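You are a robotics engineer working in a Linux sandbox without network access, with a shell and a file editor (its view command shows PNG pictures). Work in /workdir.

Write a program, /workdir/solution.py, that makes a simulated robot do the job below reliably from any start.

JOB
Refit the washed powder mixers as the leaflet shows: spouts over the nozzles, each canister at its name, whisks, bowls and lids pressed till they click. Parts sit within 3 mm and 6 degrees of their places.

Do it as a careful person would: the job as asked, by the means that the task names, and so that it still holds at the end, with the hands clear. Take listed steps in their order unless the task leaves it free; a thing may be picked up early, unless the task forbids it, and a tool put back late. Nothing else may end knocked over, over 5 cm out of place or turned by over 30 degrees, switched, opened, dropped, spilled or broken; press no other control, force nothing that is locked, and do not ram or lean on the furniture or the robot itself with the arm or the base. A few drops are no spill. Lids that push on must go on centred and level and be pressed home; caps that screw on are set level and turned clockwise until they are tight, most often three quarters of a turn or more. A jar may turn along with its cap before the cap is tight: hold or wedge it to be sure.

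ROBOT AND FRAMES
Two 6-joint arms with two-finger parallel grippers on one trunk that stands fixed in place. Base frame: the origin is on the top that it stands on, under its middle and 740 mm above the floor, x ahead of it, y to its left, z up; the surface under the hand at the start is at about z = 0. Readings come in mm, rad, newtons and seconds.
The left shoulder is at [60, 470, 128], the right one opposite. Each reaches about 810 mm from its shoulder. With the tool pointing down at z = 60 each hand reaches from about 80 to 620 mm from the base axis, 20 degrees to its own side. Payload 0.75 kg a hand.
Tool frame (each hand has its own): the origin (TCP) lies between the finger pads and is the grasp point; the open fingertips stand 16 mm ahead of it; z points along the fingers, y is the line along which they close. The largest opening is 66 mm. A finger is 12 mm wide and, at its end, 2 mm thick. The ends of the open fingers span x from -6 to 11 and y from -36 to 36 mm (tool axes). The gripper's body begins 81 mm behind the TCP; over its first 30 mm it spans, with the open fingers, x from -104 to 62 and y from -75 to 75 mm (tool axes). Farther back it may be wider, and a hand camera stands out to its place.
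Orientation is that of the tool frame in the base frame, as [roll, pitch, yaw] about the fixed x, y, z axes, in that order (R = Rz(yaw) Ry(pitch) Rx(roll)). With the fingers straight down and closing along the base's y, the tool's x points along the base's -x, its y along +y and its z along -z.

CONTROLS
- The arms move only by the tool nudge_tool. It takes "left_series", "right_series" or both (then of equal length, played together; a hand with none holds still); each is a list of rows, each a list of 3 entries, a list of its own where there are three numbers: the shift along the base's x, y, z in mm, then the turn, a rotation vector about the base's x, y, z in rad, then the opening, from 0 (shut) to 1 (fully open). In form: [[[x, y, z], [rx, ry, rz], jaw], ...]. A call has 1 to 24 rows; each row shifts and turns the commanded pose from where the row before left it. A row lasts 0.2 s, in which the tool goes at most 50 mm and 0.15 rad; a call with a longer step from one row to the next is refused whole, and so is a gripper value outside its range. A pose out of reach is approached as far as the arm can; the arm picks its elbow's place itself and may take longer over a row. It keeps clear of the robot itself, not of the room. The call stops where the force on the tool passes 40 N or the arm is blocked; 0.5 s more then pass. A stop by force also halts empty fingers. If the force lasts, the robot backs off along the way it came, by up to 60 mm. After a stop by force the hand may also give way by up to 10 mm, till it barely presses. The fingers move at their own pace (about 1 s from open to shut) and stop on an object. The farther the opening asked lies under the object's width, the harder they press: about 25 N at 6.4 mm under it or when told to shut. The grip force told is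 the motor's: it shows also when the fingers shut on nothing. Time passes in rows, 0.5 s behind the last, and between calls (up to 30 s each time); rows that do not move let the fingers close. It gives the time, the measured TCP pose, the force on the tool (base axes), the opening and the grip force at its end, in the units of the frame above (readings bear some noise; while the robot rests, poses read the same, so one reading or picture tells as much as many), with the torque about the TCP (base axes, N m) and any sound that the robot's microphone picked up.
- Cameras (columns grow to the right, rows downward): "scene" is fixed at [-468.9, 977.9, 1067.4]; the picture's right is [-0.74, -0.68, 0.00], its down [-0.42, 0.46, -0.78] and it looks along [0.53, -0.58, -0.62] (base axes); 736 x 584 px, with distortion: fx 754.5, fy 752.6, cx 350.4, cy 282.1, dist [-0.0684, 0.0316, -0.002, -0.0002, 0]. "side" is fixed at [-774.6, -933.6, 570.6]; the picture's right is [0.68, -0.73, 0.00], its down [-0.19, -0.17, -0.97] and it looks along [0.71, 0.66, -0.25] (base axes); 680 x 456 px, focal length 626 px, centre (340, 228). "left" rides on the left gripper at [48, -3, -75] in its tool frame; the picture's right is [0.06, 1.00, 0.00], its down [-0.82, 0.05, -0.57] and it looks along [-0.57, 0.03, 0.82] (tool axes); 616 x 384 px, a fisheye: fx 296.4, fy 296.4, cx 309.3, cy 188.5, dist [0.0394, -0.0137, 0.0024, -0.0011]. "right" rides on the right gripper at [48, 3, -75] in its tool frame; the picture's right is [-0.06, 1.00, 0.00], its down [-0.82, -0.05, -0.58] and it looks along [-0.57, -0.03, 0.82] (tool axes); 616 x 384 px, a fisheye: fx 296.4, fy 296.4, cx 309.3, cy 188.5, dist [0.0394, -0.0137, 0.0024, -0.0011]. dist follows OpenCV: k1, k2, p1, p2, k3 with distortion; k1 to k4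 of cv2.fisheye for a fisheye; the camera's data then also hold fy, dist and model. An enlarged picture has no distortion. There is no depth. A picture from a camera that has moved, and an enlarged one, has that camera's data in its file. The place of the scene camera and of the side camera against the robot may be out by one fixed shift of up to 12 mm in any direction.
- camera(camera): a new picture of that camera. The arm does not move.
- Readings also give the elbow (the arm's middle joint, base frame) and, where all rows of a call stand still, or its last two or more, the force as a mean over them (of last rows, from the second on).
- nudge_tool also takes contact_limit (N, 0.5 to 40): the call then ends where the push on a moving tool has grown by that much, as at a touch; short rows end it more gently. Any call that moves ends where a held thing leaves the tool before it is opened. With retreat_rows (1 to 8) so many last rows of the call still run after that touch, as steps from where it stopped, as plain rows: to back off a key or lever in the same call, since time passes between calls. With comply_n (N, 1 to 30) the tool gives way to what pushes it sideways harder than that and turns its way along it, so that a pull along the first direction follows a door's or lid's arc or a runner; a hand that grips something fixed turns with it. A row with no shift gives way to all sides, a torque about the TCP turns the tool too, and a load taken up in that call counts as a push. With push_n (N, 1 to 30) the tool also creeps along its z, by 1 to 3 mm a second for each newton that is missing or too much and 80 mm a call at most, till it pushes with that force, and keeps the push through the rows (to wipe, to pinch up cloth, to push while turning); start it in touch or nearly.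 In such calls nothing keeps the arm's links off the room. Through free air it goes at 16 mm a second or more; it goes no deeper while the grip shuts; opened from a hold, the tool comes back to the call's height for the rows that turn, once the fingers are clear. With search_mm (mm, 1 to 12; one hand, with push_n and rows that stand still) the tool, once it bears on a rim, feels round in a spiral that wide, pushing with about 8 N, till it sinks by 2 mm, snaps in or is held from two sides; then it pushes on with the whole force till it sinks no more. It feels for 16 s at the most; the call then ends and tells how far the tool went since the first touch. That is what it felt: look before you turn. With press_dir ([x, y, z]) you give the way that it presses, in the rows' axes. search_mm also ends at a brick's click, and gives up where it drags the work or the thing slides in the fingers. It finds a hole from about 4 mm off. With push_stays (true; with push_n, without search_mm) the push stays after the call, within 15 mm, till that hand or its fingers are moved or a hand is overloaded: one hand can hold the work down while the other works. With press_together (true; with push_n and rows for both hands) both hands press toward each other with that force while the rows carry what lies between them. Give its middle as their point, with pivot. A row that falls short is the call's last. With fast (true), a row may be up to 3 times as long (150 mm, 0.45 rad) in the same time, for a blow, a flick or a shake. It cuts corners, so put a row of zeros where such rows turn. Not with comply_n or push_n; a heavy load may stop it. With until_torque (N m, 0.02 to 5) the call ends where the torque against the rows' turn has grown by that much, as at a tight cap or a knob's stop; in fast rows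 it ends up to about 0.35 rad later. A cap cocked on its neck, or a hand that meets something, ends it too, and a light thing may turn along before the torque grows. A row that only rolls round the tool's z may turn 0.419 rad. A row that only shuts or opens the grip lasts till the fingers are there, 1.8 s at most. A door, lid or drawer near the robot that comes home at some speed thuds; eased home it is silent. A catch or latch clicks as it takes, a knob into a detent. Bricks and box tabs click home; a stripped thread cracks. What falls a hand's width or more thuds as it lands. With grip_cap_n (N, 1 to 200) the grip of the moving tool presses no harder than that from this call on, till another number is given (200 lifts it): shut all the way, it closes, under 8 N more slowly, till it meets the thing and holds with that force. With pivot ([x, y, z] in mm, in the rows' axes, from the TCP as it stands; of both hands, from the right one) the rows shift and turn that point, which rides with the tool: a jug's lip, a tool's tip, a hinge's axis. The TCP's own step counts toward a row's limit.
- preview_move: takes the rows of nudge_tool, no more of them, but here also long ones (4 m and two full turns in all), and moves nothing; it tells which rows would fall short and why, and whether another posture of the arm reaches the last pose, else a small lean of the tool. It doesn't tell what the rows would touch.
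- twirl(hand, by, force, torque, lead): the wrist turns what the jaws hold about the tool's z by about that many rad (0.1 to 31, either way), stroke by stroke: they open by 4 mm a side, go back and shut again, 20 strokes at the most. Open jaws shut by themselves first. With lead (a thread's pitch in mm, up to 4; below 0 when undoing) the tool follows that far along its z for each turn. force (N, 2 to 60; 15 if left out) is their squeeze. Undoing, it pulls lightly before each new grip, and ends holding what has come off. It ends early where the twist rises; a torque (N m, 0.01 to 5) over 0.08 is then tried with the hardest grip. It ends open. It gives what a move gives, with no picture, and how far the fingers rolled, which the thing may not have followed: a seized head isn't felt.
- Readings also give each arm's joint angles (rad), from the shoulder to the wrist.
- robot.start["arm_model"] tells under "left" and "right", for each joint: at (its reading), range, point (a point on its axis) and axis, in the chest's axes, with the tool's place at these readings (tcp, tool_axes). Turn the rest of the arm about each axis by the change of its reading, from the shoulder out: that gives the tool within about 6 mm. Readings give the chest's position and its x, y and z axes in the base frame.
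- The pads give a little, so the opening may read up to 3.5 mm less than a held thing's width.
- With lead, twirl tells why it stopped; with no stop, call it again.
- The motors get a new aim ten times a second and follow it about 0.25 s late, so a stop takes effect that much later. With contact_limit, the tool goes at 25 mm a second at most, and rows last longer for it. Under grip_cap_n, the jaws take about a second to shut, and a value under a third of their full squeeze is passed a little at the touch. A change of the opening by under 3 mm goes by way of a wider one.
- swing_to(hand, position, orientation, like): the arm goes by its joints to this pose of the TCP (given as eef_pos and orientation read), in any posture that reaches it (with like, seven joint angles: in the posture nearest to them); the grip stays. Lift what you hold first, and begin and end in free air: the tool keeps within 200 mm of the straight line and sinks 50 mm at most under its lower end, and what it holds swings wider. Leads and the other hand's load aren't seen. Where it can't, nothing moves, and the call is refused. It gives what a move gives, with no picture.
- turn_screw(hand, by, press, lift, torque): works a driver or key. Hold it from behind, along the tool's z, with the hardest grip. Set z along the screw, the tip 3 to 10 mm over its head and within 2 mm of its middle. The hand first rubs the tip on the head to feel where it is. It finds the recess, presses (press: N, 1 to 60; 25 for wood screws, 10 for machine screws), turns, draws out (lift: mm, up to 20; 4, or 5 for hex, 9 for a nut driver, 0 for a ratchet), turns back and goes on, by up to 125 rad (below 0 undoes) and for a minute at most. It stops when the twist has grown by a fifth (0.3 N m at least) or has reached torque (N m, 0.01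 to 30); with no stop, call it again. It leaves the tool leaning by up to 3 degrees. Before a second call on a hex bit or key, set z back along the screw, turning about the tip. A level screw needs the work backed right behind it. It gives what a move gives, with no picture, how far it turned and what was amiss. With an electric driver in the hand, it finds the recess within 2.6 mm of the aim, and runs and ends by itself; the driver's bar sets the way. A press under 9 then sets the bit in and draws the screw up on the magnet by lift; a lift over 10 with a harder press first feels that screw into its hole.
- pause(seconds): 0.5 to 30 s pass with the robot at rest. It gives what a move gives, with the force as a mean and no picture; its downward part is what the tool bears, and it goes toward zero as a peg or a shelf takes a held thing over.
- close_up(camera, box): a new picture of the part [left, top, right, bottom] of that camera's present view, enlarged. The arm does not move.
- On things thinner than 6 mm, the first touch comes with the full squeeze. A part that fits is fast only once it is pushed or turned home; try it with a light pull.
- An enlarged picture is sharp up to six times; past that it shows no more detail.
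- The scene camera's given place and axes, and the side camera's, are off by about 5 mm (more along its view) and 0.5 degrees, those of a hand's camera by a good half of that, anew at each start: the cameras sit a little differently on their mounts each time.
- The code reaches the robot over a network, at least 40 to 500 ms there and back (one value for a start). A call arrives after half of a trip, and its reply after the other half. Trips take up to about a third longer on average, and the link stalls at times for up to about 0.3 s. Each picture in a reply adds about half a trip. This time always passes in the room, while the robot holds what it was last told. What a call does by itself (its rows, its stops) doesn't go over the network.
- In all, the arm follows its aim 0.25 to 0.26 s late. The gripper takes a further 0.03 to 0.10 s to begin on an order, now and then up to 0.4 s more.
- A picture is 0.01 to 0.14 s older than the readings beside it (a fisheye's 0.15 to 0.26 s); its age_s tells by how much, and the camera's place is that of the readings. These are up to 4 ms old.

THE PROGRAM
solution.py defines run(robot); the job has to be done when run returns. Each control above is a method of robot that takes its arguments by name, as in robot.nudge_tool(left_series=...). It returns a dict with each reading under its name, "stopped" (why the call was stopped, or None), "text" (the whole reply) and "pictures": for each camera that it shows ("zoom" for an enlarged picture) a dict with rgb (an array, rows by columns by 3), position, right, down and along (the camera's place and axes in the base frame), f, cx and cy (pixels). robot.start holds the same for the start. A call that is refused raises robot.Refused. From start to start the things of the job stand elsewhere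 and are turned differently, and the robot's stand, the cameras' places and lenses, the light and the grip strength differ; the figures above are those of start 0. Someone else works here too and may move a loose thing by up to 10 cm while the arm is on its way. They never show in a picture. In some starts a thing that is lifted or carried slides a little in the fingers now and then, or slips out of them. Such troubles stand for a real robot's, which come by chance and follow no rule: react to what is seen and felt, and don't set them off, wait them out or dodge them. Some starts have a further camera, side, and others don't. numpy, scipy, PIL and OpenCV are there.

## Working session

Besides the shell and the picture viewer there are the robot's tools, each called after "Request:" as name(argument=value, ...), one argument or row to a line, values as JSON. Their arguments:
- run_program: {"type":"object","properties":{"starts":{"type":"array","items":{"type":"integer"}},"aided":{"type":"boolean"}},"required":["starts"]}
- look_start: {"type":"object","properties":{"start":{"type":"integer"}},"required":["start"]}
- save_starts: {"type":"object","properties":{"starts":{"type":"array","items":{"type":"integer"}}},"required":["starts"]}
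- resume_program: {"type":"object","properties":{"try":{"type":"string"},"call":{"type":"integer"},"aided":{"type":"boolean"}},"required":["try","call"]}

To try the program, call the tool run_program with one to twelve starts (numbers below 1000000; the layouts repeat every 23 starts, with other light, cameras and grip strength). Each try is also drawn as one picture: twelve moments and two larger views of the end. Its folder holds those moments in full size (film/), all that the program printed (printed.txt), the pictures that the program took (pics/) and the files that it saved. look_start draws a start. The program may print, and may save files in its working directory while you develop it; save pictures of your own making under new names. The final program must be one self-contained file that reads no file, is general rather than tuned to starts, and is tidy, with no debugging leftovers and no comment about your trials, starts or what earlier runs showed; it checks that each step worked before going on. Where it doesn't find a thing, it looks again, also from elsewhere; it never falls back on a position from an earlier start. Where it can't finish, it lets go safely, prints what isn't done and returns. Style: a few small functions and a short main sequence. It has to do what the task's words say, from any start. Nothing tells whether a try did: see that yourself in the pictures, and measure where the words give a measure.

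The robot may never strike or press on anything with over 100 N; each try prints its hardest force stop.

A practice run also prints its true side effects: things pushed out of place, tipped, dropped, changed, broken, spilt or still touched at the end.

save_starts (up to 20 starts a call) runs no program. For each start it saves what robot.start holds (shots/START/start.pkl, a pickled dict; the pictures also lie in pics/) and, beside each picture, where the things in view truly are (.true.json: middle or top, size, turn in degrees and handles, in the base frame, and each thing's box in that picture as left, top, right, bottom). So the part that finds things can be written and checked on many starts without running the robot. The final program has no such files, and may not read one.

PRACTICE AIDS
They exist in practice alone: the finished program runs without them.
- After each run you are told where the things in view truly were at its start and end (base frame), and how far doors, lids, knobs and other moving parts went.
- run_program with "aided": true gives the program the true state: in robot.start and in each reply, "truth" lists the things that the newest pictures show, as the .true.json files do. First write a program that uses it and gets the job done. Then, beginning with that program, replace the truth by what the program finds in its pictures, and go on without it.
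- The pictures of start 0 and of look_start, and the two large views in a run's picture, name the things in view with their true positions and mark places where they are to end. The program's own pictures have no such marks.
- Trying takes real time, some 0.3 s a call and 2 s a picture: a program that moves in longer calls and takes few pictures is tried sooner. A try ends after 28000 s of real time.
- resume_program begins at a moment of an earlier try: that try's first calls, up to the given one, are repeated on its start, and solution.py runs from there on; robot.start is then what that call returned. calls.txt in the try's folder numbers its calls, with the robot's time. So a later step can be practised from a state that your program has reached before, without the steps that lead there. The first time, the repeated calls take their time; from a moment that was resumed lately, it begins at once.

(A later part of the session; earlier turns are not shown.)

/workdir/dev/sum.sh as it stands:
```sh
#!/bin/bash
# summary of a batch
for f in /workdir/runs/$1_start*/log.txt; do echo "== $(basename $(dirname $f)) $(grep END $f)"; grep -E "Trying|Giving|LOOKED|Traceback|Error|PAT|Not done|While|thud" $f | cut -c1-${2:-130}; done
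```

Request:
run_program(
  starts=[128,129,130,131,132,133,134,135,136,137,138,139],
)

```text
start 128: the program ran to its end; ended at 1124 s after 454 calls; force stops 0; side effects: none; picture: runs/030_start128/film.png
truly, at the start (base frame, mm): bowl seal middle [118.0, -143.0, 5.0], turned 119.0 degrees; drink nozzle middle [244.0, -173.0, 25.0], turned 85.0 degrees; steam trap middle [202.0, 495.0, 10.0], turned 145.0 degrees; matcha canister middle [452.0, -312.0, 50.0], turned 0.0 degrees; bowl seal middle [121.0, 111.0, 5.0], turned 3.0 degrees; drink nozzle middle [219.0, -92.0, 17.0], turned 162.0 degrees; steam trap middle [262.0, 258.0, 10.0], turned -96.0 degrees; cocoa canister middle [297.0, 373.0, 50.0], turned 82.0 degrees; whisk wheel middle [185.0, 119.0, 13.0], turned 115.0 degrees; mixer bowl middle [342.0, -113.0, 31.0], turned 65.0 degrees; canister lid middle [542.0, -50.0, 14.0], turned 92.0 degrees; whisk wheel middle [45.0, 334.0, 13.0], turned 108.0 degrees; mixer bowl middle [347.0, -214.0, 31.0], turned -100.0 degrees; canister lid middle [447.0, 308.0, 14.0], turned 13.0 degrees; nozzle stand middle [237.0, -178.0, 11.0], turned -88.0 degrees
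truly, at the end (base frame, mm): bowl seal middle [265.0, -5.0, 60.0], turned 59.0 degrees; drink nozzle middle [213.0, -6.0, 31.0], turned -158.0 degrees; steam trap middle [266.0, 105.0, 119.0], turned 128.0 degrees; matcha canister middle [340.0, 105.0, 190.0], turned -90.0 degrees; bowl seal middle [265.0, 105.0, 60.0], turned 90.0 degrees; drink nozzle middle [213.0, 105.0, 31.0], turned -119.0 degrees; steam trap middle [265.0, -5.0, 119.0], turned -80.0 degrees; cocoa canister middle [340.0, -5.0, 190.0], turned -90.0 degrees; whisk wheel middle [265.0, -5.0, 78.0], turned 145.0 degrees; mixer bowl middle [251.0, 105.0, 86.0], turned -90.0 degrees; canister lid middle [366.0, -5.0, 247.0], turned 89.0 degrees; whisk wheel middle [265.0, 105.0, 79.0], turned -138.0 degrees; mixer bowl middle [251.0, -5.0, 86.0], turned -90.0 degrees; canister lid middle [366.0, 105.0, 247.0], turned 90.0 degrees; mixer leaflet middle [627.0, 320.0, 133.0], turned -93.0 degrees; nozzle stand middle [237.0, -178.0, 11.0], turned -87.0 degrees

start 129: the program ran to its end; ended at 1064 s after 429 calls; force stops 0; side effects: none; picture: runs/030_start129/film.png
truly, at the start (base frame, mm): bowl seal middle [277.0, 226.0, 5.0], turned -173.0 degrees; drink nozzle middle [162.0, -64.0, 17.0], turned 9.0 degrees; steam trap middle [469.0, 388.0, 10.0], turned -93.0 degrees; matcha canister middle [194.0, -380.0, 50.0], turned -19.0 degrees; bowl seal middle [216.0, 254.0, 5.0], turned -176.0 degrees; drink nozzle middle [183.0, -257.0, 17.0], turned 13.0 degrees; steam trap middle [351.0, 383.0, 10.0], turned -108.0 degrees; cocoa canister middle [253.0, 416.0, 50.0], turned 175.0 degrees; whisk wheel middle [470.0, 15.0, 13.0], turned 124.0 degrees; mixer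 bowl middle [330.0, -115.0, 31.0], turned 103.0 degrees; canister lid middle [496.0, -123.0, 14.0], turned 0.0 degrees; whisk wheel middle [38.0, 203.0, 13.0], turned -145.0 degrees; mixer bowl middle [344.0, -251.0, 31.0], turned -83.0 degrees; canister lid middle [431.0, 227.0, 14.0], turned 98.0 degrees; nozzle stand middle [205.0, -165.0, 11.0], turned -90.0 degrees
truly, at the end (base frame, mm): bowl seal middle [265.0, -5.0, 60.0], turned -146.0 degrees; drink nozzle middle [213.0, 105.0, 31.0], turned -88.0 degrees; steam trap middle [264.0, 105.0, 119.0], turned -72.0 degrees; matcha canister middle [340.0, 105.0, 190.0], turned -90.0 degrees; bowl seal middle [265.0, 105.0, 60.0], turned -124.0 degrees; drink nozzle middle [214.0, -4.0, 31.0], turned 121.0 degrees; steam trap middle [264.0, -4.0, 119.0], turned 113.0 degrees; cocoa canister middle [341.0, -5.0, 190.0], turned -90.0 degrees; whisk wheel middle [265.0, -5.0, 78.0], turned 132.0 degrees; mixer bowl middle [251.0, 105.0, 86.0], turned -90.0 degrees; canister lid middle [367.0, -5.0, 247.0], turned -91.0 degrees; whisk wheel middle [265.0, 105.0, 79.0], turned -43.0 degrees; mixer bowl middle [251.0, -5.0, 86.0], turned -90.0 degrees; canister lid middle [366.0, 105.0, 247.0], turned -90.0 degrees; mixer leaflet middle [631.0, 371.0, 133.0], turned -89.0 degrees

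start 130: the program ran to its end; ended at 909 s after 403 calls; force stops 0; side effects: none; picture: runs/030_start130/film.png
truly, at the start (base frame, mm): bowl seal middle [371.0, 264.0, 5.0], turned 102.0 degrees; drink nozzle middle [181.0, -125.0, 17.0], turned 14.0 degrees; steam trap middle [516.0, -78.0, 10.0], turned 7.0 degrees; matcha canister middle [315.0, -469.0, 50.0], turned -112.0 degrees; bowl seal middle [134.0, 97.0, 5.0], turned 16.0 degrees; drink nozzle middle [152.0, -270.0, 17.0], turned -85.0 degrees; steam trap middle [265.0, 141.0, 10.0], turned 177.0 degrees; cocoa canister middle [198.0, 357.0, 50.0], turned 159.0 degrees; whisk wheel middle [470.0, 281.0, 13.0], turned -13.0 degrees; mixer bowl middle [298.0, -224.0, 31.0], turned 113.0 degrees; canister lid middle [473.0, -273.0, 14.0], turned 88.0 degrees; whisk wheel middle [457.0, 335.0, 13.0], turned 29.0 degrees; mixer bowl middle [303.0, -352.0, 31.0], turned -66.0 degrees; canister lid middle [423.0, 127.0, 14.0], turned 112.0 degrees; nozzle stand middle [205.0, -265.0, 11.0], turned -90.0 degrees; mixer leaflet middle [611.0, 245.0, 133.0], turned -91.0 degrees
truly, at the end (base frame, mm): bowl seal middle [265.0, 5.0, 60.0], turned 126.0 degrees; drink nozzle middle [213.0, 4.0, 31.0], turned 166.0 degrees; steam trap middle [265.0, -104.0, 119.0], turned 16.0 degrees; matcha canister middle [340.0, 6.0, 190.0], turned -90.0 degrees; bowl seal middle [265.0, -105.0, 60.0], turned -65.0 degrees; drink nozzle middle [212.0, -104.0, 31.0], turned 36.0 degrees; steam trap middle [265.0, 5.0, 119.0], turned -173.0 degrees; cocoa canister middle [340.0, -105.0, 190.0], turned -90.0 degrees; whisk wheel middle [265.0, -105.0, 78.0], turned -114.0 degrees; mixer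 bowl middle [251.0, 5.0, 86.0], turned -91.0 degrees; canister lid middle [366.0, -105.0, 247.0], turned 90.0 degrees; whisk wheel middle [266.0, 5.0, 79.0], turned 44.0 degrees; mixer bowl middle [251.0, -105.0, 86.0], turned -90.0 degrees; canister lid middle [366.0, 6.0, 247.0], turned 91.0 degrees; nozzle stand middle [205.0, -265.0, 11.0], turned -90.0 degrees

start 131: the program ran to its end; ended at 1223 s after 494 calls; force stops 0; side effects: none; picture: runs/030_start131/film.png
truly, at the start (base frame, mm): bowl seal middle [405.0, 311.0, 5.0], turned 152.0 degrees; drink nozzle middle [242.0, -78.0, 10.0], turned 77.0 degrees; steam trap middle [572.0, 35.0, 10.0], turned 146.0 degrees; matcha canister middle [311.0, -376.0, 50.0], turned -1.0 degrees; bowl seal middle [198.0, 38.0, 5.0], turned -113.0 degrees; drink nozzle middle [233.0, -276.0, 10.0], turned -137.0 degrees; steam trap middle [104.0, 107.0, 10.0], turned 179.0 degrees; cocoa canister middle [302.0, 509.0, 50.0], turned 136.0 degrees; whisk wheel middle [416.0, 214.0, 13.0], turned 85.0 degrees; mixer bowl middle [347.0, -112.0, 31.0], turned -165.0 degrees; canister lid middle [565.0, -133.0, 14.0], turned -80.0 degrees; whisk wheel middle [283.0, 302.0, 13.0], turned 148.0 degrees; mixer bowl middle [429.0, -267.0, 31.0], turned -79.0 degrees; canister lid middle [471.0, 407.0, 14.0], turned 58.0 degrees; nozzle stand middle [224.0, -205.0, 11.0], turned -76.0 degrees
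truly, at the end (base frame, mm): bowl seal middle [315.0, 105.0, 60.0], turned 169.0 degrees; drink nozzle middle [263.0, 104.0, 31.0], turned -136.0 degrees; steam trap middle [314.0, -4.0, 119.0], turned 136.0 degrees; matcha canister middle [391.0, 105.0, 190.0], turned -90.0 degrees; bowl seal middle [315.0, -5.0, 60.0], turned -143.0 degrees; drink nozzle middle [262.0, -4.0, 31.0], turned -13.0 degrees; steam trap middle [316.0, 105.0, 119.0], turned -113.0 degrees; cocoa canister middle [391.0, -5.0, 190.0], turned -90.0 degrees; whisk wheel middle [315.0, -5.0, 79.0], turned -131.0 degrees; mixer bowl middle [301.0, 105.0, 86.0], turned -90.0 degrees; canister lid middle [418.0, -5.0, 247.0], turned -90.0 degrees; whisk wheel middle [315.0, 105.0, 79.0], turned -175.0 degrees; mixer bowl middle [301.0, -5.0, 86.0], turned -89.0 degrees; canister lid middle [418.0, 105.0, 247.0], turned 90.0 degrees; nozzle stand middle [224.0, -205.0, 11.0], turned -76.0 degrees; mixer leaflet middle [679.0, 395.0, 133.0], turned -90.0 degrees

start 132: the program ran to its end; ended at 1213 s after 495 calls; force stops 0; side effects: none; picture: runs/030_start132/film.png
truly, at the start (base frame, mm): bowl seal middle [171.0, -15.0, 5.0], turned 101.0 degrees; drink nozzle middle [141.0, -200.0, 17.0], turned -121.0 degrees; steam trap middle [160.0, 69.0, 10.0], turned -122.0 degrees; matcha canister middle [262.0, -547.0, 50.0], turned 102.0 degrees; bowl seal middle [98.0, -47.0, 5.0], turned -4.0 degrees; drink nozzle middle [189.0, -205.0, 17.0], turned 151.0 degrees; steam trap middle [316.0, 128.0, 10.0], turned 153.0 degrees; cocoa canister middle [159.0, 318.0, 50.0], turned -153.0 degrees; whisk wheel middle [410.0, 128.0, 13.0], turned -111.0 degrees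; mixer bowl middle [301.0, -235.0, 31.0], turned -78.0 degrees; canister lid middle [527.0, -282.0, 14.0], turned -24.0 degrees; whisk wheel middle [229.0, 172.0, 13.0], turned 170.0 degrees; mixer bowl middle [254.0, -370.0, 31.0], turned -85.0 degrees; canister lid middle [376.0, 246.0, 14.0], turned -23.0 degrees; nozzle stand middle [205.0, -265.0, 11.0], turned -90.0 degrees
truly, at the end (base frame, mm): bowl seal middle [265.0, 5.0, 60.0], turned 102.0 degrees; drink nozzle middle [214.0, 5.0, 31.0], turned -24.0 degrees; steam trap middle [266.0, -105.0, 119.0], turned -179.0 degrees; matcha canister middle [340.0, 6.0, 190.0], turned -90.0 degrees; bowl seal middle [265.0, -105.0, 60.0], turned -145.0 degrees; drink nozzle middle [214.0, -105.0, 31.0], turned -89.0 degrees; steam trap middle [265.0, 5.0, 119.0], turned 152.0 degrees; cocoa canister middle [341.0, -105.0, 190.0], turned -90.0 degrees; whisk wheel middle [265.0, -105.0, 78.0], turned 53.0 degrees; mixer bowl middle [251.0, 5.0, 86.0], turned -90.0 degrees; canister lid middle [367.0, -105.0, 247.0], turned -89.0 degrees; whisk wheel middle [265.0, 6.0, 79.0], turned -103.0 degrees; mixer bowl middle [251.0, -105.0, 86.0], turned -90.0 degrees; canister lid middle [366.0, 6.0, 247.0], turned 91.0 degrees; nozzle stand middle [205.0, -266.0, 11.0], turned -90.0 degrees; mixer leaflet middle [627.0, 261.0, 133.0], turned -93.0 degrees

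start 133: the program ran to its end; ended at 1407 s after 553 calls; force stops 0; side effects: none; picture: runs/030_start133/film.png
truly, at the start (base frame, mm): bowl seal middle [254.0, 173.0, 5.0], turned -82.0 degrees; drink nozzle middle [146.0, -76.0, 17.0], turned 165.0 degrees; steam trap middle [157.0, 150.0, 10.0], turned -66.0 degrees; matcha canister middle [364.0, -404.0, 50.0], turned 99.0 degrees; bowl seal middle [160.0, 252.0, 5.0], turned -82.0 degrees; drink nozzle middle [99.0, -188.0, 17.0], turned 63.0 degrees; steam trap middle [276.0, 298.0, 10.0], turned 32.0 degrees; cocoa canister middle [338.0, 458.0, 50.0], turned 141.0 degrees; whisk wheel middle [517.0, 342.0, 13.0], turned -60.0 degrees; mixer bowl middle [367.0, -192.0, 31.0], turned -76.0 degrees; canister lid middle [630.0, -118.0, 14.0], turned -75.0 degrees; whisk wheel middle [210.0, -79.0, 13.0], turned 39.0 degrees; mixer bowl middle [370.0, -298.0, 31.0], turned -93.0 degrees; canister lid middle [400.0, 265.0, 14.0], turned 122.0 degrees; nozzle stand middle [255.0, -215.0, 11.0], turned -90.0 degrees; mixer leaflet middle [666.0, 281.0, 133.0], turned -88.0 degrees
truly, at the end (base frame, mm): bowl seal middle [315.0, -55.0, 60.0], turned 179.0 degrees; drink nozzle middle [263.0, 55.0, 31.0], turned -110.0 degrees; steam trap middle [315.0, -55.0, 119.0], turned -123.0 degrees; matcha canister middle [391.0, 56.0, 190.0], turned -90.0 degrees; bowl seal middle [315.0, 55.0, 60.0], turned -116.0 degrees; drink nozzle middle [263.0, -55.0, 31.0], turned -180.0 degrees; steam trap middle [315.0, 56.0, 119.0], turned 61.0 degrees; cocoa canister middle [390.0, -55.0, 190.0], turned -90.0 degrees; whisk wheel middle [316.0, 55.0, 79.0], turned -52.0 degrees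; mixer bowl middle [301.0, 55.0, 86.0], turned -90.0 degrees; canister lid middle [416.0, -55.0, 247.0], turned -90.0 degrees; whisk wheel middle [315.0, -55.0, 78.0], turned 27.0 degrees; mixer bowl middle [301.0, -55.0, 86.0], turned -90.0 degrees; canister lid middle [417.0, 56.0, 247.0], turned -90.0 degrees; nozzle stand middle [255.0, -215.0, 11.0], turned -90.0 degrees

start 134: the program ran to its end; ended at 1113 s after 467 calls; force stops 0; side effects: none; picture: runs/030_start134/film.png
truly, at the start (base frame, mm): bowl seal middle [242.0, 168.0, 5.0], turned 76.0 degrees; drink nozzle middle [259.0, -115.0, 17.0], turned 79.0 degrees; steam trap middle [563.0, -14.0, 10.0], turned -158.0 degrees; matcha canister middle [362.0, -449.0, 50.0], turned 77.0 degrees; bowl seal middle [110.0, 232.0, 5.0], turned -132.0 degrees; drink nozzle middle [159.0, -159.0, 17.0], turned 47.0 degrees; steam trap middle [268.0, 271.0, 10.0], turned 24.0 degrees; cocoa canister middle [282.0, 463.0, 50.0], turned -46.0 degrees; whisk wheel middle [529.0, 126.0, 13.0], turned 144.0 degrees; mixer bowl middle [363.0, -196.0, 31.0], turned -82.0 degrees; canister lid middle [539.0, -224.0, 14.0], turned -34.0 degrees; whisk wheel middle [153.0, 103.0, 13.0], turned -8.0 degrees; mixer bowl middle [351.0, -302.0, 31.0], turned -166.0 degrees; canister lid middle [449.0, 368.0, 14.0], turned -160.0 degrees; nozzle stand middle [255.0, -215.0, 11.0], turned -90.0 degrees
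truly, at the end (base frame, mm): bowl seal middle [315.0, -55.0, 60.0], turned -139.0 degrees; drink nozzle middle [262.0, 55.0, 31.0], turned 13.0 degrees; steam trap middle [315.0, -54.0, 119.0], turned -86.0 degrees; matcha canister middle [390.0, 55.0, 190.0], turned -90.0 degrees; bowl seal middle [315.0, 55.0, 60.0], turned -56.0 degrees; drink nozzle middle [263.0, -55.0, 31.0], turned 149.0 degrees; steam trap middle [315.0, 56.0, 119.0], turned 61.0 degrees; cocoa canister middle [390.0, -55.0, 190.0], turned -90.0 degrees; whisk wheel middle [315.0, 55.0, 79.0], turned -152.0 degrees; mixer bowl middle [301.0, 55.0, 86.0], turned -90.0 degrees; canister lid middle [417.0, -55.0, 247.0], turned -90.0 degrees; whisk wheel middle [316.0, -55.0, 79.0], turned -88.0 degrees; mixer bowl middle [301.0, -55.0, 86.0], turned -90.0 degrees; canister lid middle [416.0, 55.0, 247.0], turned 90.0 degrees; nozzle stand middle [255.0, -215.0, 11.0], turned -90.0 degrees

start 135: the program ran to its end; ended at 1222 s after 494 calls; force stops 0; side effects: none; picture: runs/030_start135/film.png
truly, at the start (base frame, mm): bowl seal middle [113.0, 204.0, 5.0], turned 21.0 degrees; drink nozzle middle [176.0, -57.0, 17.0], turned -36.0 degrees; steam trap middle [209.0, 221.0, 10.0], turned 117.0 degrees; matcha canister middle [352.0, -393.0, 50.0], turned -49.0 degrees; bowl seal middle [136.0, 51.0, 5.0], turned -114.0 degrees; drink nozzle middle [223.0, -258.0, 25.0], turned 8.0 degrees; steam trap middle [268.0, 345.0, 10.0], turned -62.0 degrees; cocoa canister middle [409.0, 449.0, 50.0], turned 180.0 degrees; whisk wheel middle [468.0, 164.0, 13.0], turned -105.0 degrees; mixer bowl middle [332.0, -132.0, 31.0], turned 47.0 degrees; canister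 lid middle [568.0, -172.0, 14.0], turned -98.0 degrees; whisk wheel middle [305.0, 457.0, 13.0], turned 96.0 degrees; mixer bowl middle [328.0, -260.0, 31.0], turned -100.0 degrees; canister lid middle [421.0, 277.0, 14.0], turned 26.0 degrees; nozzle stand middle [201.0, -217.0, 11.0], turned -81.0 degrees
truly, at the end (base frame, mm): bowl seal middle [265.0, 105.0, 60.0], turned 97.0 degrees; drink nozzle middle [214.0, 104.0, 31.0], turned -134.0 degrees; steam trap middle [265.0, -5.0, 119.0], turned 148.0 degrees; matcha canister middle [340.0, 105.0, 190.0], turned -90.0 degrees; bowl seal middle [265.0, -5.0, 60.0], turned 168.0 degrees; drink nozzle middle [213.0, -5.0, 31.0], turned 136.0 degrees; steam trap middle [265.0, 106.0, 119.0], turned -40.0 degrees; cocoa canister middle [340.0, -5.0, 190.0], turned -90.0 degrees; whisk wheel middle [265.0, -5.0, 78.0], turned 14.0 degrees; mixer bowl middle [251.0, 105.0, 86.0], turned -90.0 degrees; canister lid middle [367.0, -5.0, 247.0], turned -91.0 degrees; whisk wheel middle [265.0, 105.0, 79.0], turned 105.0 degrees; mixer bowl middle [251.0, -5.0, 86.0], turned -90.0 degrees; canister lid middle [366.0, 105.0, 247.0], turned 90.0 degrees; mixer leaflet middle [621.0, 397.0, 133.0], turned -90.0 degrees; nozzle stand middle [201.0, -217.0, 11.0], turned -81.0 degrees

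start 136: the program ran to its end; ended at 1071 s after 453 calls; force stops 0; side effects: none; picture: runs/030_start136/film.png
truly, at the start (base frame, mm): bowl seal middle [82.0, -31.0, 5.0], turned 8.0 degrees; drink nozzle middle [156.0, -108.0, 17.0], turned 110.0 degrees; steam trap middle [22.0, 260.0, 10.0], turned -88.0 degrees; matcha canister middle [370.0, -370.0, 50.0], turned 87.0 degrees; bowl seal middle [143.0, 187.0, 5.0], turned 137.0 degrees; drink nozzle middle [74.0, -108.0, 17.0], turned -79.0 degrees; steam trap middle [536.0, 16.0, 10.0], turned -41.0 degrees; cocoa canister middle [412.0, 527.0, 50.0], turned -128.0 degrees; whisk wheel middle [153.0, 32.0, 13.0], turned -117.0 degrees; mixer bowl middle [319.0, -135.0, 31.0], turned 171.0 degrees; canister lid middle [464.0, -162.0, 14.0], turned -137.0 degrees; whisk wheel middle [481.0, 114.0, 13.0], turned 64.0 degrees; mixer bowl middle [302.0, -273.0, 31.0], turned -180.0 degrees; canister lid middle [443.0, 336.0, 14.0], turned -36.0 degrees; mixer leaflet middle [629.0, 395.0, 133.0], turned -90.0 degrees; nozzle stand middle [205.0, -165.0, 11.0], turned -90.0 degrees
truly, at the end (base frame, mm): bowl seal middle [265.0, -5.0, 60.0], turned -140.0 degrees; drink nozzle middle [213.0, 106.0, 31.0], turned -177.0 degrees; steam trap middle [265.0, 106.0, 119.0], turned -9.0 degrees; matcha canister middle [340.0, 106.0, 190.0], turned -90.0 degrees; bowl seal middle [265.0, 105.0, 60.0], turned 146.0 degrees; drink nozzle middle [214.0, -5.0, 31.0], turned 16.0 degrees; steam trap middle [265.0, -4.0, 119.0], turned -137.0 degrees; cocoa canister middle [340.0, -5.0, 190.0], turned -90.0 degrees; whisk wheel middle [265.0, -5.0, 79.0], turned 161.0 degrees;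 mixer bowl middle [251.0, 105.0, 86.0], turned -90.0 degrees; canister lid middle [366.0, -5.0, 247.0], turned 90.0 degrees; whisk wheel middle [265.0, 105.0, 79.0], turned 160.0 degrees; mixer bowl middle [251.0, -5.0, 86.0], turned -90.0 degrees; canister lid middle [366.0, 106.0, 247.0], turned -90.0 degrees; mixer leaflet middle [629.0, 395.0, 133.0], turned -90.0 degrees

start 137: the program ran to its end; ended at 1011 s after 453 calls; force stops 0; side effects: none; picture: runs/030_start137/film.png
truly, at the start (base frame, mm): bowl seal middle [326.0, 386.0, 5.0], turned 119.0 degrees; drink nozzle middle [200.0, -80.0, 17.0], turned -49.0 degrees; steam trap middle [319.0, 252.0, 10.0], turned -57.0 degrees; matcha canister middle [251.0, -369.0, 50.0], turned -62.0 degrees; bowl seal middle [122.0, 125.0, 5.0], turned 50.0 degrees; drink nozzle middle [142.0, -50.0, 25.0], turned 97.0 degrees; steam trap middle [503.0, 155.0, 10.0], turned -68.0 degrees; cocoa canister middle [311.0, 514.0, 50.0], turned -89.0 degrees; whisk wheel middle [143.0, 194.0, 13.0], turned 139.0 degrees; mixer bowl middle [381.0, -125.0, 31.0], turned -22.0 degrees; canister lid middle [556.0, 37.0, 14.0], turned 145.0 degrees; whisk wheel middle [137.0, 268.0, 13.0], turned -68.0 degrees; mixer bowl middle [265.0, -211.0, 31.0], turned -105.0 degrees; canister lid middle [441.0, 297.0, 14.0], turned 6.0 degrees; nozzle stand middle [124.0, -41.0, 11.0], turned -108.0 degrees
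truly, at the end (base frame, mm): bowl seal middle [265.0, 106.0, 60.0], turned 122.0 degrees; drink nozzle middle [214.0, -5.0, 31.0], turned 59.0 degrees; steam trap middle [265.0, 105.0, 119.0], turned -32.0 degrees; matcha canister middle [341.0, 105.0, 190.0], turned -90.0 degrees; bowl seal middle [265.0, -5.0, 60.0], turned 122.0 degrees; drink nozzle middle [213.0, 106.0, 31.0], turned -3.0 degrees; steam trap middle [265.0, -5.0, 119.0], turned -21.0 degrees; cocoa canister middle [340.0, -5.0, 190.0], turned -90.0 degrees; whisk wheel middle [265.0, -5.0, 78.0], turned -142.0 degrees; mixer bowl middle [251.0, 105.0, 86.0], turned -90.0 degrees; canister lid middle [366.0, -5.0, 247.0], turned 90.0 degrees; whisk wheel middle [265.0, 105.0, 78.0], turned -163.0 degrees; mixer bowl middle [251.0, -5.0, 86.0], turned -90.0 degrees; canister lid middle [367.0, 105.0, 247.0], turned 90.0 degrees; mixer leaflet middle [630.0, 427.0, 133.0], turned -90.0 degrees

start 138: the program ran to its end; ended at 1153 s after 463 calls; force stops 0; side effects: none; picture: runs/030_start138/film.png
truly, at the start (base frame, mm): bowl seal middle [394.0, 256.0, 5.0], turned -44.0 degrees; drink nozzle middle [77.0, -49.0, 17.0], turned -94.0 degrees; steam trap middle [176.0, 75.0, 10.0], turned 144.0 degrees; matcha canister middle [310.0, -400.0, 50.0], turned 59.0 degrees; bowl seal middle [230.0, 326.0, 5.0], turned -166.0 degrees; drink nozzle middle [246.0, -176.0, 25.0], turned -91.0 degrees; steam trap middle [56.0, 228.0, 10.0], turned 138.0 degrees; cocoa canister middle [353.0, 473.0, 50.0], turned 10.0 degrees; whisk wheel middle [246.0, 227.0, 13.0], turned 52.0 degrees; mixer bowl middle [351.0, -116.0, 31.0], turned 145.0 degrees; canister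 lid middle [523.0, -195.0, 14.0], turned 130.0 degrees; whisk wheel middle [523.0, 225.0, 13.0], turned 165.0 degrees; mixer bowl middle [366.0, -252.0, 31.0], turned -87.0 degrees; canister lid middle [465.0, 366.0, 14.0], turned -19.0 degrees; nozzle stand middle [246.0, -149.0, 11.0], turned -91.0 degrees
truly, at the end (base frame, mm): bowl seal middle [315.0, -5.0, 60.0], turned -32.0 degrees; drink nozzle middle [264.0, 104.0, 31.0], turned 138.0 degrees; steam trap middle [314.0, -5.0, 119.0], turned 95.0 degrees; matcha canister middle [391.0, 106.0, 190.0], turned -90.0 degrees; bowl seal middle [315.0, 105.0, 60.0], turned -141.0 degrees; drink nozzle middle [263.0, -6.0, 31.0], turned 28.0 degrees; steam trap middle [315.0, 106.0, 119.0], turned -152.0 degrees; cocoa canister middle [391.0, -4.0, 190.0], turned -90.0 degrees; whisk wheel middle [315.0, 105.0, 78.0], turned 97.0 degrees; mixer bowl middle [301.0, 105.0, 86.0], turned -90.0 degrees; canister lid middle [418.0, -4.0, 247.0], turned 90.0 degrees; whisk wheel middle [316.0, -5.0, 79.0], turned -146.0 degrees; mixer bowl middle [301.0, -5.0, 86.0], turned -90.0 degrees; canister lid middle [418.0, 106.0, 247.0], turned 90.0 degrees; mixer leaflet middle [659.0, 390.0, 133.0], turned -90.0 degrees

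start 139: the program ran to its end; ended at 1035 s after 457 calls; force stops 0; side effects: none; picture: runs/030_start139/film.png
truly, at the start (base frame, mm): bowl seal middle [294.0, 315.0, 5.0], turned -62.0 degrees; drink nozzle middle [327.0, -162.0, 21.0], turned -81.0 degrees; steam trap middle [514.0, 278.0, 10.0], turned 89.0 degrees; matcha canister middle [330.0, -487.0, 50.0], turned -122.0 degrees; bowl seal middle [436.0, 223.0, 5.0], turned 85.0 degrees; drink nozzle middle [235.0, -189.0, 25.0], turned -167.0 degrees; steam trap middle [64.0, 172.0, 10.0], turned 67.0 degrees; cocoa canister middle [442.0, 425.0, 50.0], turned -176.0 degrees; whisk wheel middle [324.0, 120.0, 13.0], turned -131.0 degrees; mixer bowl middle [366.0, -243.0, 31.0], turned -78.0 degrees; canister lid middle [575.0, -120.0, 14.0], turned -42.0 degrees; whisk wheel middle [552.0, 8.0, 13.0], turned 84.0 degrees; mixer bowl middle [345.0, -357.0, 31.0], turned -88.0 degrees; canister lid middle [535.0, 109.0, 14.0], turned -173.0 degrees; nozzle stand middle [213.0, -182.0, 11.0], turned -79.0 degrees; mixer leaflet middle [686.0, 277.0, 133.0], turned -90.0 degrees
truly, at the end (base frame, mm): bowl seal middle [315.0, 5.0, 60.0], turned -47.0 degrees; drink nozzle middle [263.0, 5.0, 31.0], turned -174.0 degrees; steam trap middle [315.0, 5.0, 119.0], turned 103.0 degrees; matcha canister middle [391.0, 6.0, 190.0], turned -90.0 degrees; bowl seal middle [315.0, -105.0, 60.0], turned -151.0 degrees; drink nozzle middle [264.0, -106.0, 31.0], turned -44.0 degrees; steam trap middle [314.0, -105.0, 119.0], turned 11.0 degrees; cocoa canister middle [391.0, -105.0, 190.0], turned -90.0 degrees; whisk wheel middle [315.0, 5.0, 78.0], turned -112.0 degrees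; mixer bowl middle [301.0, 5.0, 86.0], turned -90.0 degrees; canister lid middle [417.0, -105.0, 247.0], turned 90.0 degrees; whisk wheel middle [315.0, -105.0, 78.0], turned -163.0 degrees; mixer bowl middle [301.0, -105.0, 86.0], turned -90.0 degrees; canister lid middle [418.0, 6.0, 247.0], turned -90.0 degrees; nozzle stand middle [213.0, -182.0, 11.0], turned -79.0 degrees
```

```bash
cd /workdir; cp -r dev/src dev/src_v5; dev/sum.sh 030 150 | uniq -c | cut -c1-150; for f in runs/030*/log.txt; do echo -n "$(grep -c snap $f)/$(grep -c pop $f) "; done; echo; python3 dev/t46.py 030 | grep -v "whisk.*13:[-0-9]*([0-9])F[0-9]*\*$"; ls runs/030_start128 | grep -v ck_
```

```text
      1 == 030_start128 END real 1766 cpu 115 calls 454
      1 == 030_start129 END real 1771 cpu 100 calls 429
      1 == 030_start130 END real 1459 cpu 102 calls 403
      1 == 030_start131 END real 1924 cpu 133 calls 494
      1 == 030_start132 END real 1871 cpu 111 calls 495
      1 Trying again: the hand does not get to its place
      1 == 030_start133 END real 2038 cpu 231 calls 553
      1 Trying again: the seal did not come up
      1 Trying again: the whisk is not where it was
      1 Trying again: the hand was stopped on its way: stopped in row 8 (left hand): the held thing left the tool; the commanded pose is now the measu
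      1 Trying again: the cocoa canister is not where it was
      1 == 030_start134 END real 1660 cpu 110 calls 467
      1 == 030_start135 END real 1896 cpu 110 calls 494
      1 == 030_start136 END real 1765 cpu 124 calls 453
      1 Trying again: the seal is not where it was
      1 == 030_start137 END real 1704 cpu 105 calls 453
      1   PAT [-19.6 -2.5 2.7]
      1 == 030_start138 END real 1706 cpu 111 calls 463
      1 == 030_start139 END real 1638 cpu 101 calls 457
6/0 6/0 6/0 6/0 6/0 6/0 6/0 6/0 6/0 6/0 6/0 6/0 
030_start128 whisk lean 10 w 13 5:-0(0)F8 8s:-6(3)F0*
030_start128 lid lean 20 w 13.2 5:-0(0)F6 13:-1(2)F14*
030_start128 lid lean 30 w 50.0 5:-0(0)F7 5:-0(0)F7 8s:-6(2)F1*
030_start129 whisk lean 10 w 13 5:-0(0)F7 13:-4(0)F15 20:-4(0)F20*
030_start129 bowl lean 30 w 58 5:-3(1)F3 13:-4(1)F14*
030_start129 lid lean 20 w 13.2 5:0(1)F7 13:-1(1)F13*
030_start130 whisk lean 10 w 13 5:-0(0)F6 8s:-4(1)F-2*
030_start130 lid lean 20 w 13.2 5:-0(1)F7 13:-1(1)F14*
030_start130 lid lean 30 w 50.0 5:-5(1)F7 5:-0(1)F8 13:-2(0)F10*
030_start132 whisk lean 10 w 13 5:-0(1)F3 5:-4(1)F7 8s:-4(1)F4 13:0(0)F15 20:-1(0)F22*
030_start132 whisk lean 10 w 13 5:-0(0)F6 13:-2(0)F13 20:-5(0)F23*
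030_start132 bowl lean 30 w 58 5:-0(0)F6 8s:-7(1)F-1*
030_start132 lid lean 20 w 13.2 5:-0(1)F8 13:-3(1)F13*
030_start132 lid lean 30 w 50.0 5:-0(0)F9 13:-2(0)F12*
030_start133 lid lean 30 w 13.2 5:-0(0)F8 13:-2(1)F13*
030_start134 whisk lean 20 w 13 5:-1(0)F7 13:-2(0)F14 20:-2(0)F22 5:-2(1)F7 8s:-7(4)F2*
030_start135 lid lean 20 w 13.2 5:-0(1)F7 13:-1(1)F14*
030_start135 lid lean 30 w 50.0 5:-1(1)F7 5:-0(0)F8 8s:-6(1)F1*
030_start137 bowl lean 40 w 58 5:-8(1)F4 13:-1(1)F14*
030_start137 lid lean 30 w 50.0 5:-1(1)F7 13:-2(1)F13*
030_start138 whisk lean 10 w 13 5:-0(0)F6 13:-4(0)F15 20:-4(0)F20*
030_start139 lid lean 30 w 13.2 5:-3(1)F4 13:-1(1)F13*
[(('bowl', False), 21), (('bowl', True), 3), (('lid', False), 12), (('lid', True), 12), (('whisk', False), 2), (('whisk', True), 23)]
calls.pkl
calls.txt
film
film.png
log.txt
pics
printed.txt
solution.py
```

```bash
cd /workdir; grep -B6 -A7 "Trying" runs/030_start133/log.txt | cut -c1-150 | grep -v "spout\|mach sup"; echo =====;  grep -B8 -A6 "Trying" runs/030_start132/log.txt | cut -c1-150
```

```text
TAKE seal left call 34 cost 0.2 lean 10 width 40.0 direct True
  see seal 37 sup 0.94 401 [-0.0 -2.0 2.3 -0.1 -0.0 -2.0]
  settle 12.4,-38.7/2.1 3.8,1.7/0.9 2.5,-1.9/0.8
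  see seal 40 sup 0.96 401 [0.1 -1.1 -0.0 -0.1 -0.1 -0.7]
  settle 3.1,-25.3/1.1 2.6,0.5/0.5 2.3,1.5/0.6 2.5,1.5/0.5 2.6,1.5/0.3 2.7,1.5/0.4
  gap 45.5 5.3 [6.0 0.1 1.6 0.2 0.0 0.0]
Trying again: the seal did not come up
  blots seal [160.0 248.0 0.0] 0.098
  EXAMINED seal 68 sup 0.91 gap 1.8 height 2 [156.9 249.2 1.8] pitch 0 [(0, 0.91), (0, 0.91), (0, 0.91), (0, 0.91), (0, 0.91), (0, 0.91)]
TAKE seal left call 68 cost 0.3 lean 10 width 40.0 direct True
  see seal 71 sup 0.89 403 [0.1 -2.0 0.4 -0.2 0.3 0.1]
  settle 5.2,-41.4/1.5 0.9,-1.4/0.6
  see seal 73 sup 0.88 401 [0.2 -0.7 0.2 -0.2 -0.0 0.3]
  settle 2.4,-24.6/0.3 2.4,0.6/0.3 1.1,1.2/1.0
--
    HEARD 137 snap
   open [-0.5 0.5 1.0 0.0 2.3 0.2] F [1.2 -2.5 1.9] gap 31.0
  CHECK whisk 141 sup 0.82 [-0.2 0.0 0.8 -0.0 3.1 -0.0]
TAKE whisk right call 141 cost 0.1 lean 10 width 13 direct True
  see whisk 144 sup 0.00 138 [0.0 0.0 0.0 -0.0 -0.0 0.0]
Trying again: the whisk is not where it was
  blots whisk [224.0 -16.0 0.0] 0.187
  EXAMINED whisk 158 sup 0.77 gap 1.1 height 1 [225.9 -15.7 1.2] pitch 0 [(149, 0.59), (150, 0.6), (0, 0.77), (0, 0.77), (0, 0.77), (0, 0.77)]
TAKE whisk right call 158 cost 0.4 lean 10 width 13 direct True
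  see whisk 161 sup 0.84 140 [-0.4 -0.5 -0.0 0.1 0.0 -0.3]
  settle 3.6,-35.8/2.9 1.8,-2.6/0.8
  see whisk 163 sup 0.87 142 [0.1 -0.1 0.0 0.1 -0.2 0.0]
  settle 5.1,-26.0/0.8 0.6,-0.4/0.2
--
  settle 1.7,-21.0/0.7 0.9,0.3/0.2
  gap 55.1 22.5 [0.8 1.1 0.4 0.1 -0.1 0.2]
  held 412 sup 0.73 754 [0.6 0.7 0.3 0.1 -0.1 -0.1] 2 gap 55.1
  stopover pitch 0 cost 1.0
  turn cost 0.0
    STOP 413 stopped in row 8 (left hand): the held thing left the tool; the commanded pose is now the measured one
Trying again: the hand was stopped on its way: stopped in row 8 (left hand): the held thing left the tool; the commanded pose is now the measured one
  blots cocoa canister [344.0 400.0 0.0] 0.042
  EXAMINED cocoa canister 429 sup 0.45 gap -8.3 height -8 [317.8 405.9 -2.8] pitch 6 [(107, 0.4), (146, 0.21), (111, 0.37), (32, 0.19), (31, 0.16), (7
TAKE cocoa canister left call 429 cost 0.1 lean 0 width 55.8 direct False
  see cocoa canister 431 sup 0.46 931 [-0.7 -0.6 0.1 -0.7 0.2 -0.2]
  settle 2.9,-44.1/0.6 0.8,1.0/0.4
  see cocoa canister 433 sup 0.44 929 [0.5 -0.3 -0.5 -0.2 -0.2 -0.3]
Trying again: the cocoa canister is not where it was
  blots cocoa canister [336.0 396.0 0.0] 0.048
  EXAMINED cocoa canister 449 sup 0.63 gap -1.6 height -2 [317.1 405.5 -1.5] pitch 0 [(0, 0.63), (0, 0.59), (177, 0.44), (2, 0.52), (96, 0.35), (128, 
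TAKE cocoa canister left call 449 cost 0.4 lean 20 width 55.8 direct False
  see cocoa canister 452 sup 0.72 1008 [-0.1 0.0 -0.2 0.1 0.2 -0.2]
  settle 16.3,-42.7/1.9 2.0,-0.5/0.6
  see cocoa canister 454 sup 0.75 979 [1.0 0.2 0.5 0.2 -0.2 -0.1]
=====
   over [-0.1 0.1 12.2 -0.5 0.5 0.2] F [-0.3 1.5 1.0] gap 11.8
   down [1.7 -2.8 9.4 -1.4 0.0 0.1] F [-0.4 2.0 8.2] gap 11.8
   push [2.4 -1.8 6.7 -1.3 -0.1 0.1] F [0.5 -1.5 4.5] gap 12.2
  held 143 sup 0.70 84 [0.4 1.4 1.9 -4.1 -9.2 0.6] 3 gap 12.2
  mach sup 0.85 450 [0.1 -0.2 0.1 -0.3 0.1 -0.1]
  held 145 sup 0.70 90 [1.2 -0.9 -0.2 -2.5 -3.5 0.0] 2 gap 11.8
  mach sup 0.80 487 [0.0 0.2 -0.2 0.4 -0.1 0.1]
  settle 2.2,2.4/14.1 12.8,1.6/0.7 14.1,12.5/0.4 16.8,2.1/0.6 13.7,9.4/0.3 15.1,8.1/0.5
Trying again: the hand does not get to its place
  stopover pitch 0 cost 0.1
  turn cost 0.0
  way 5 gap 24 room -0.26
  held 157 sup 0.60 78 [0.8 -4.0 0.5 -10.8 -0.6 -0.5] 6 gap 11.8
  settle 5.4,-31.9/6.4 0.5,-3.8/0.6 0.7,-3.6/0.5 1.2,-3.1/0.2 1.7,-3.0/0.8 2.3,-2.4/0.6
   set down [-0.4 -1.2 5.3 -0.2 0.0 0.1] F [-0.7 5.4 3.8] gap 12.2
```

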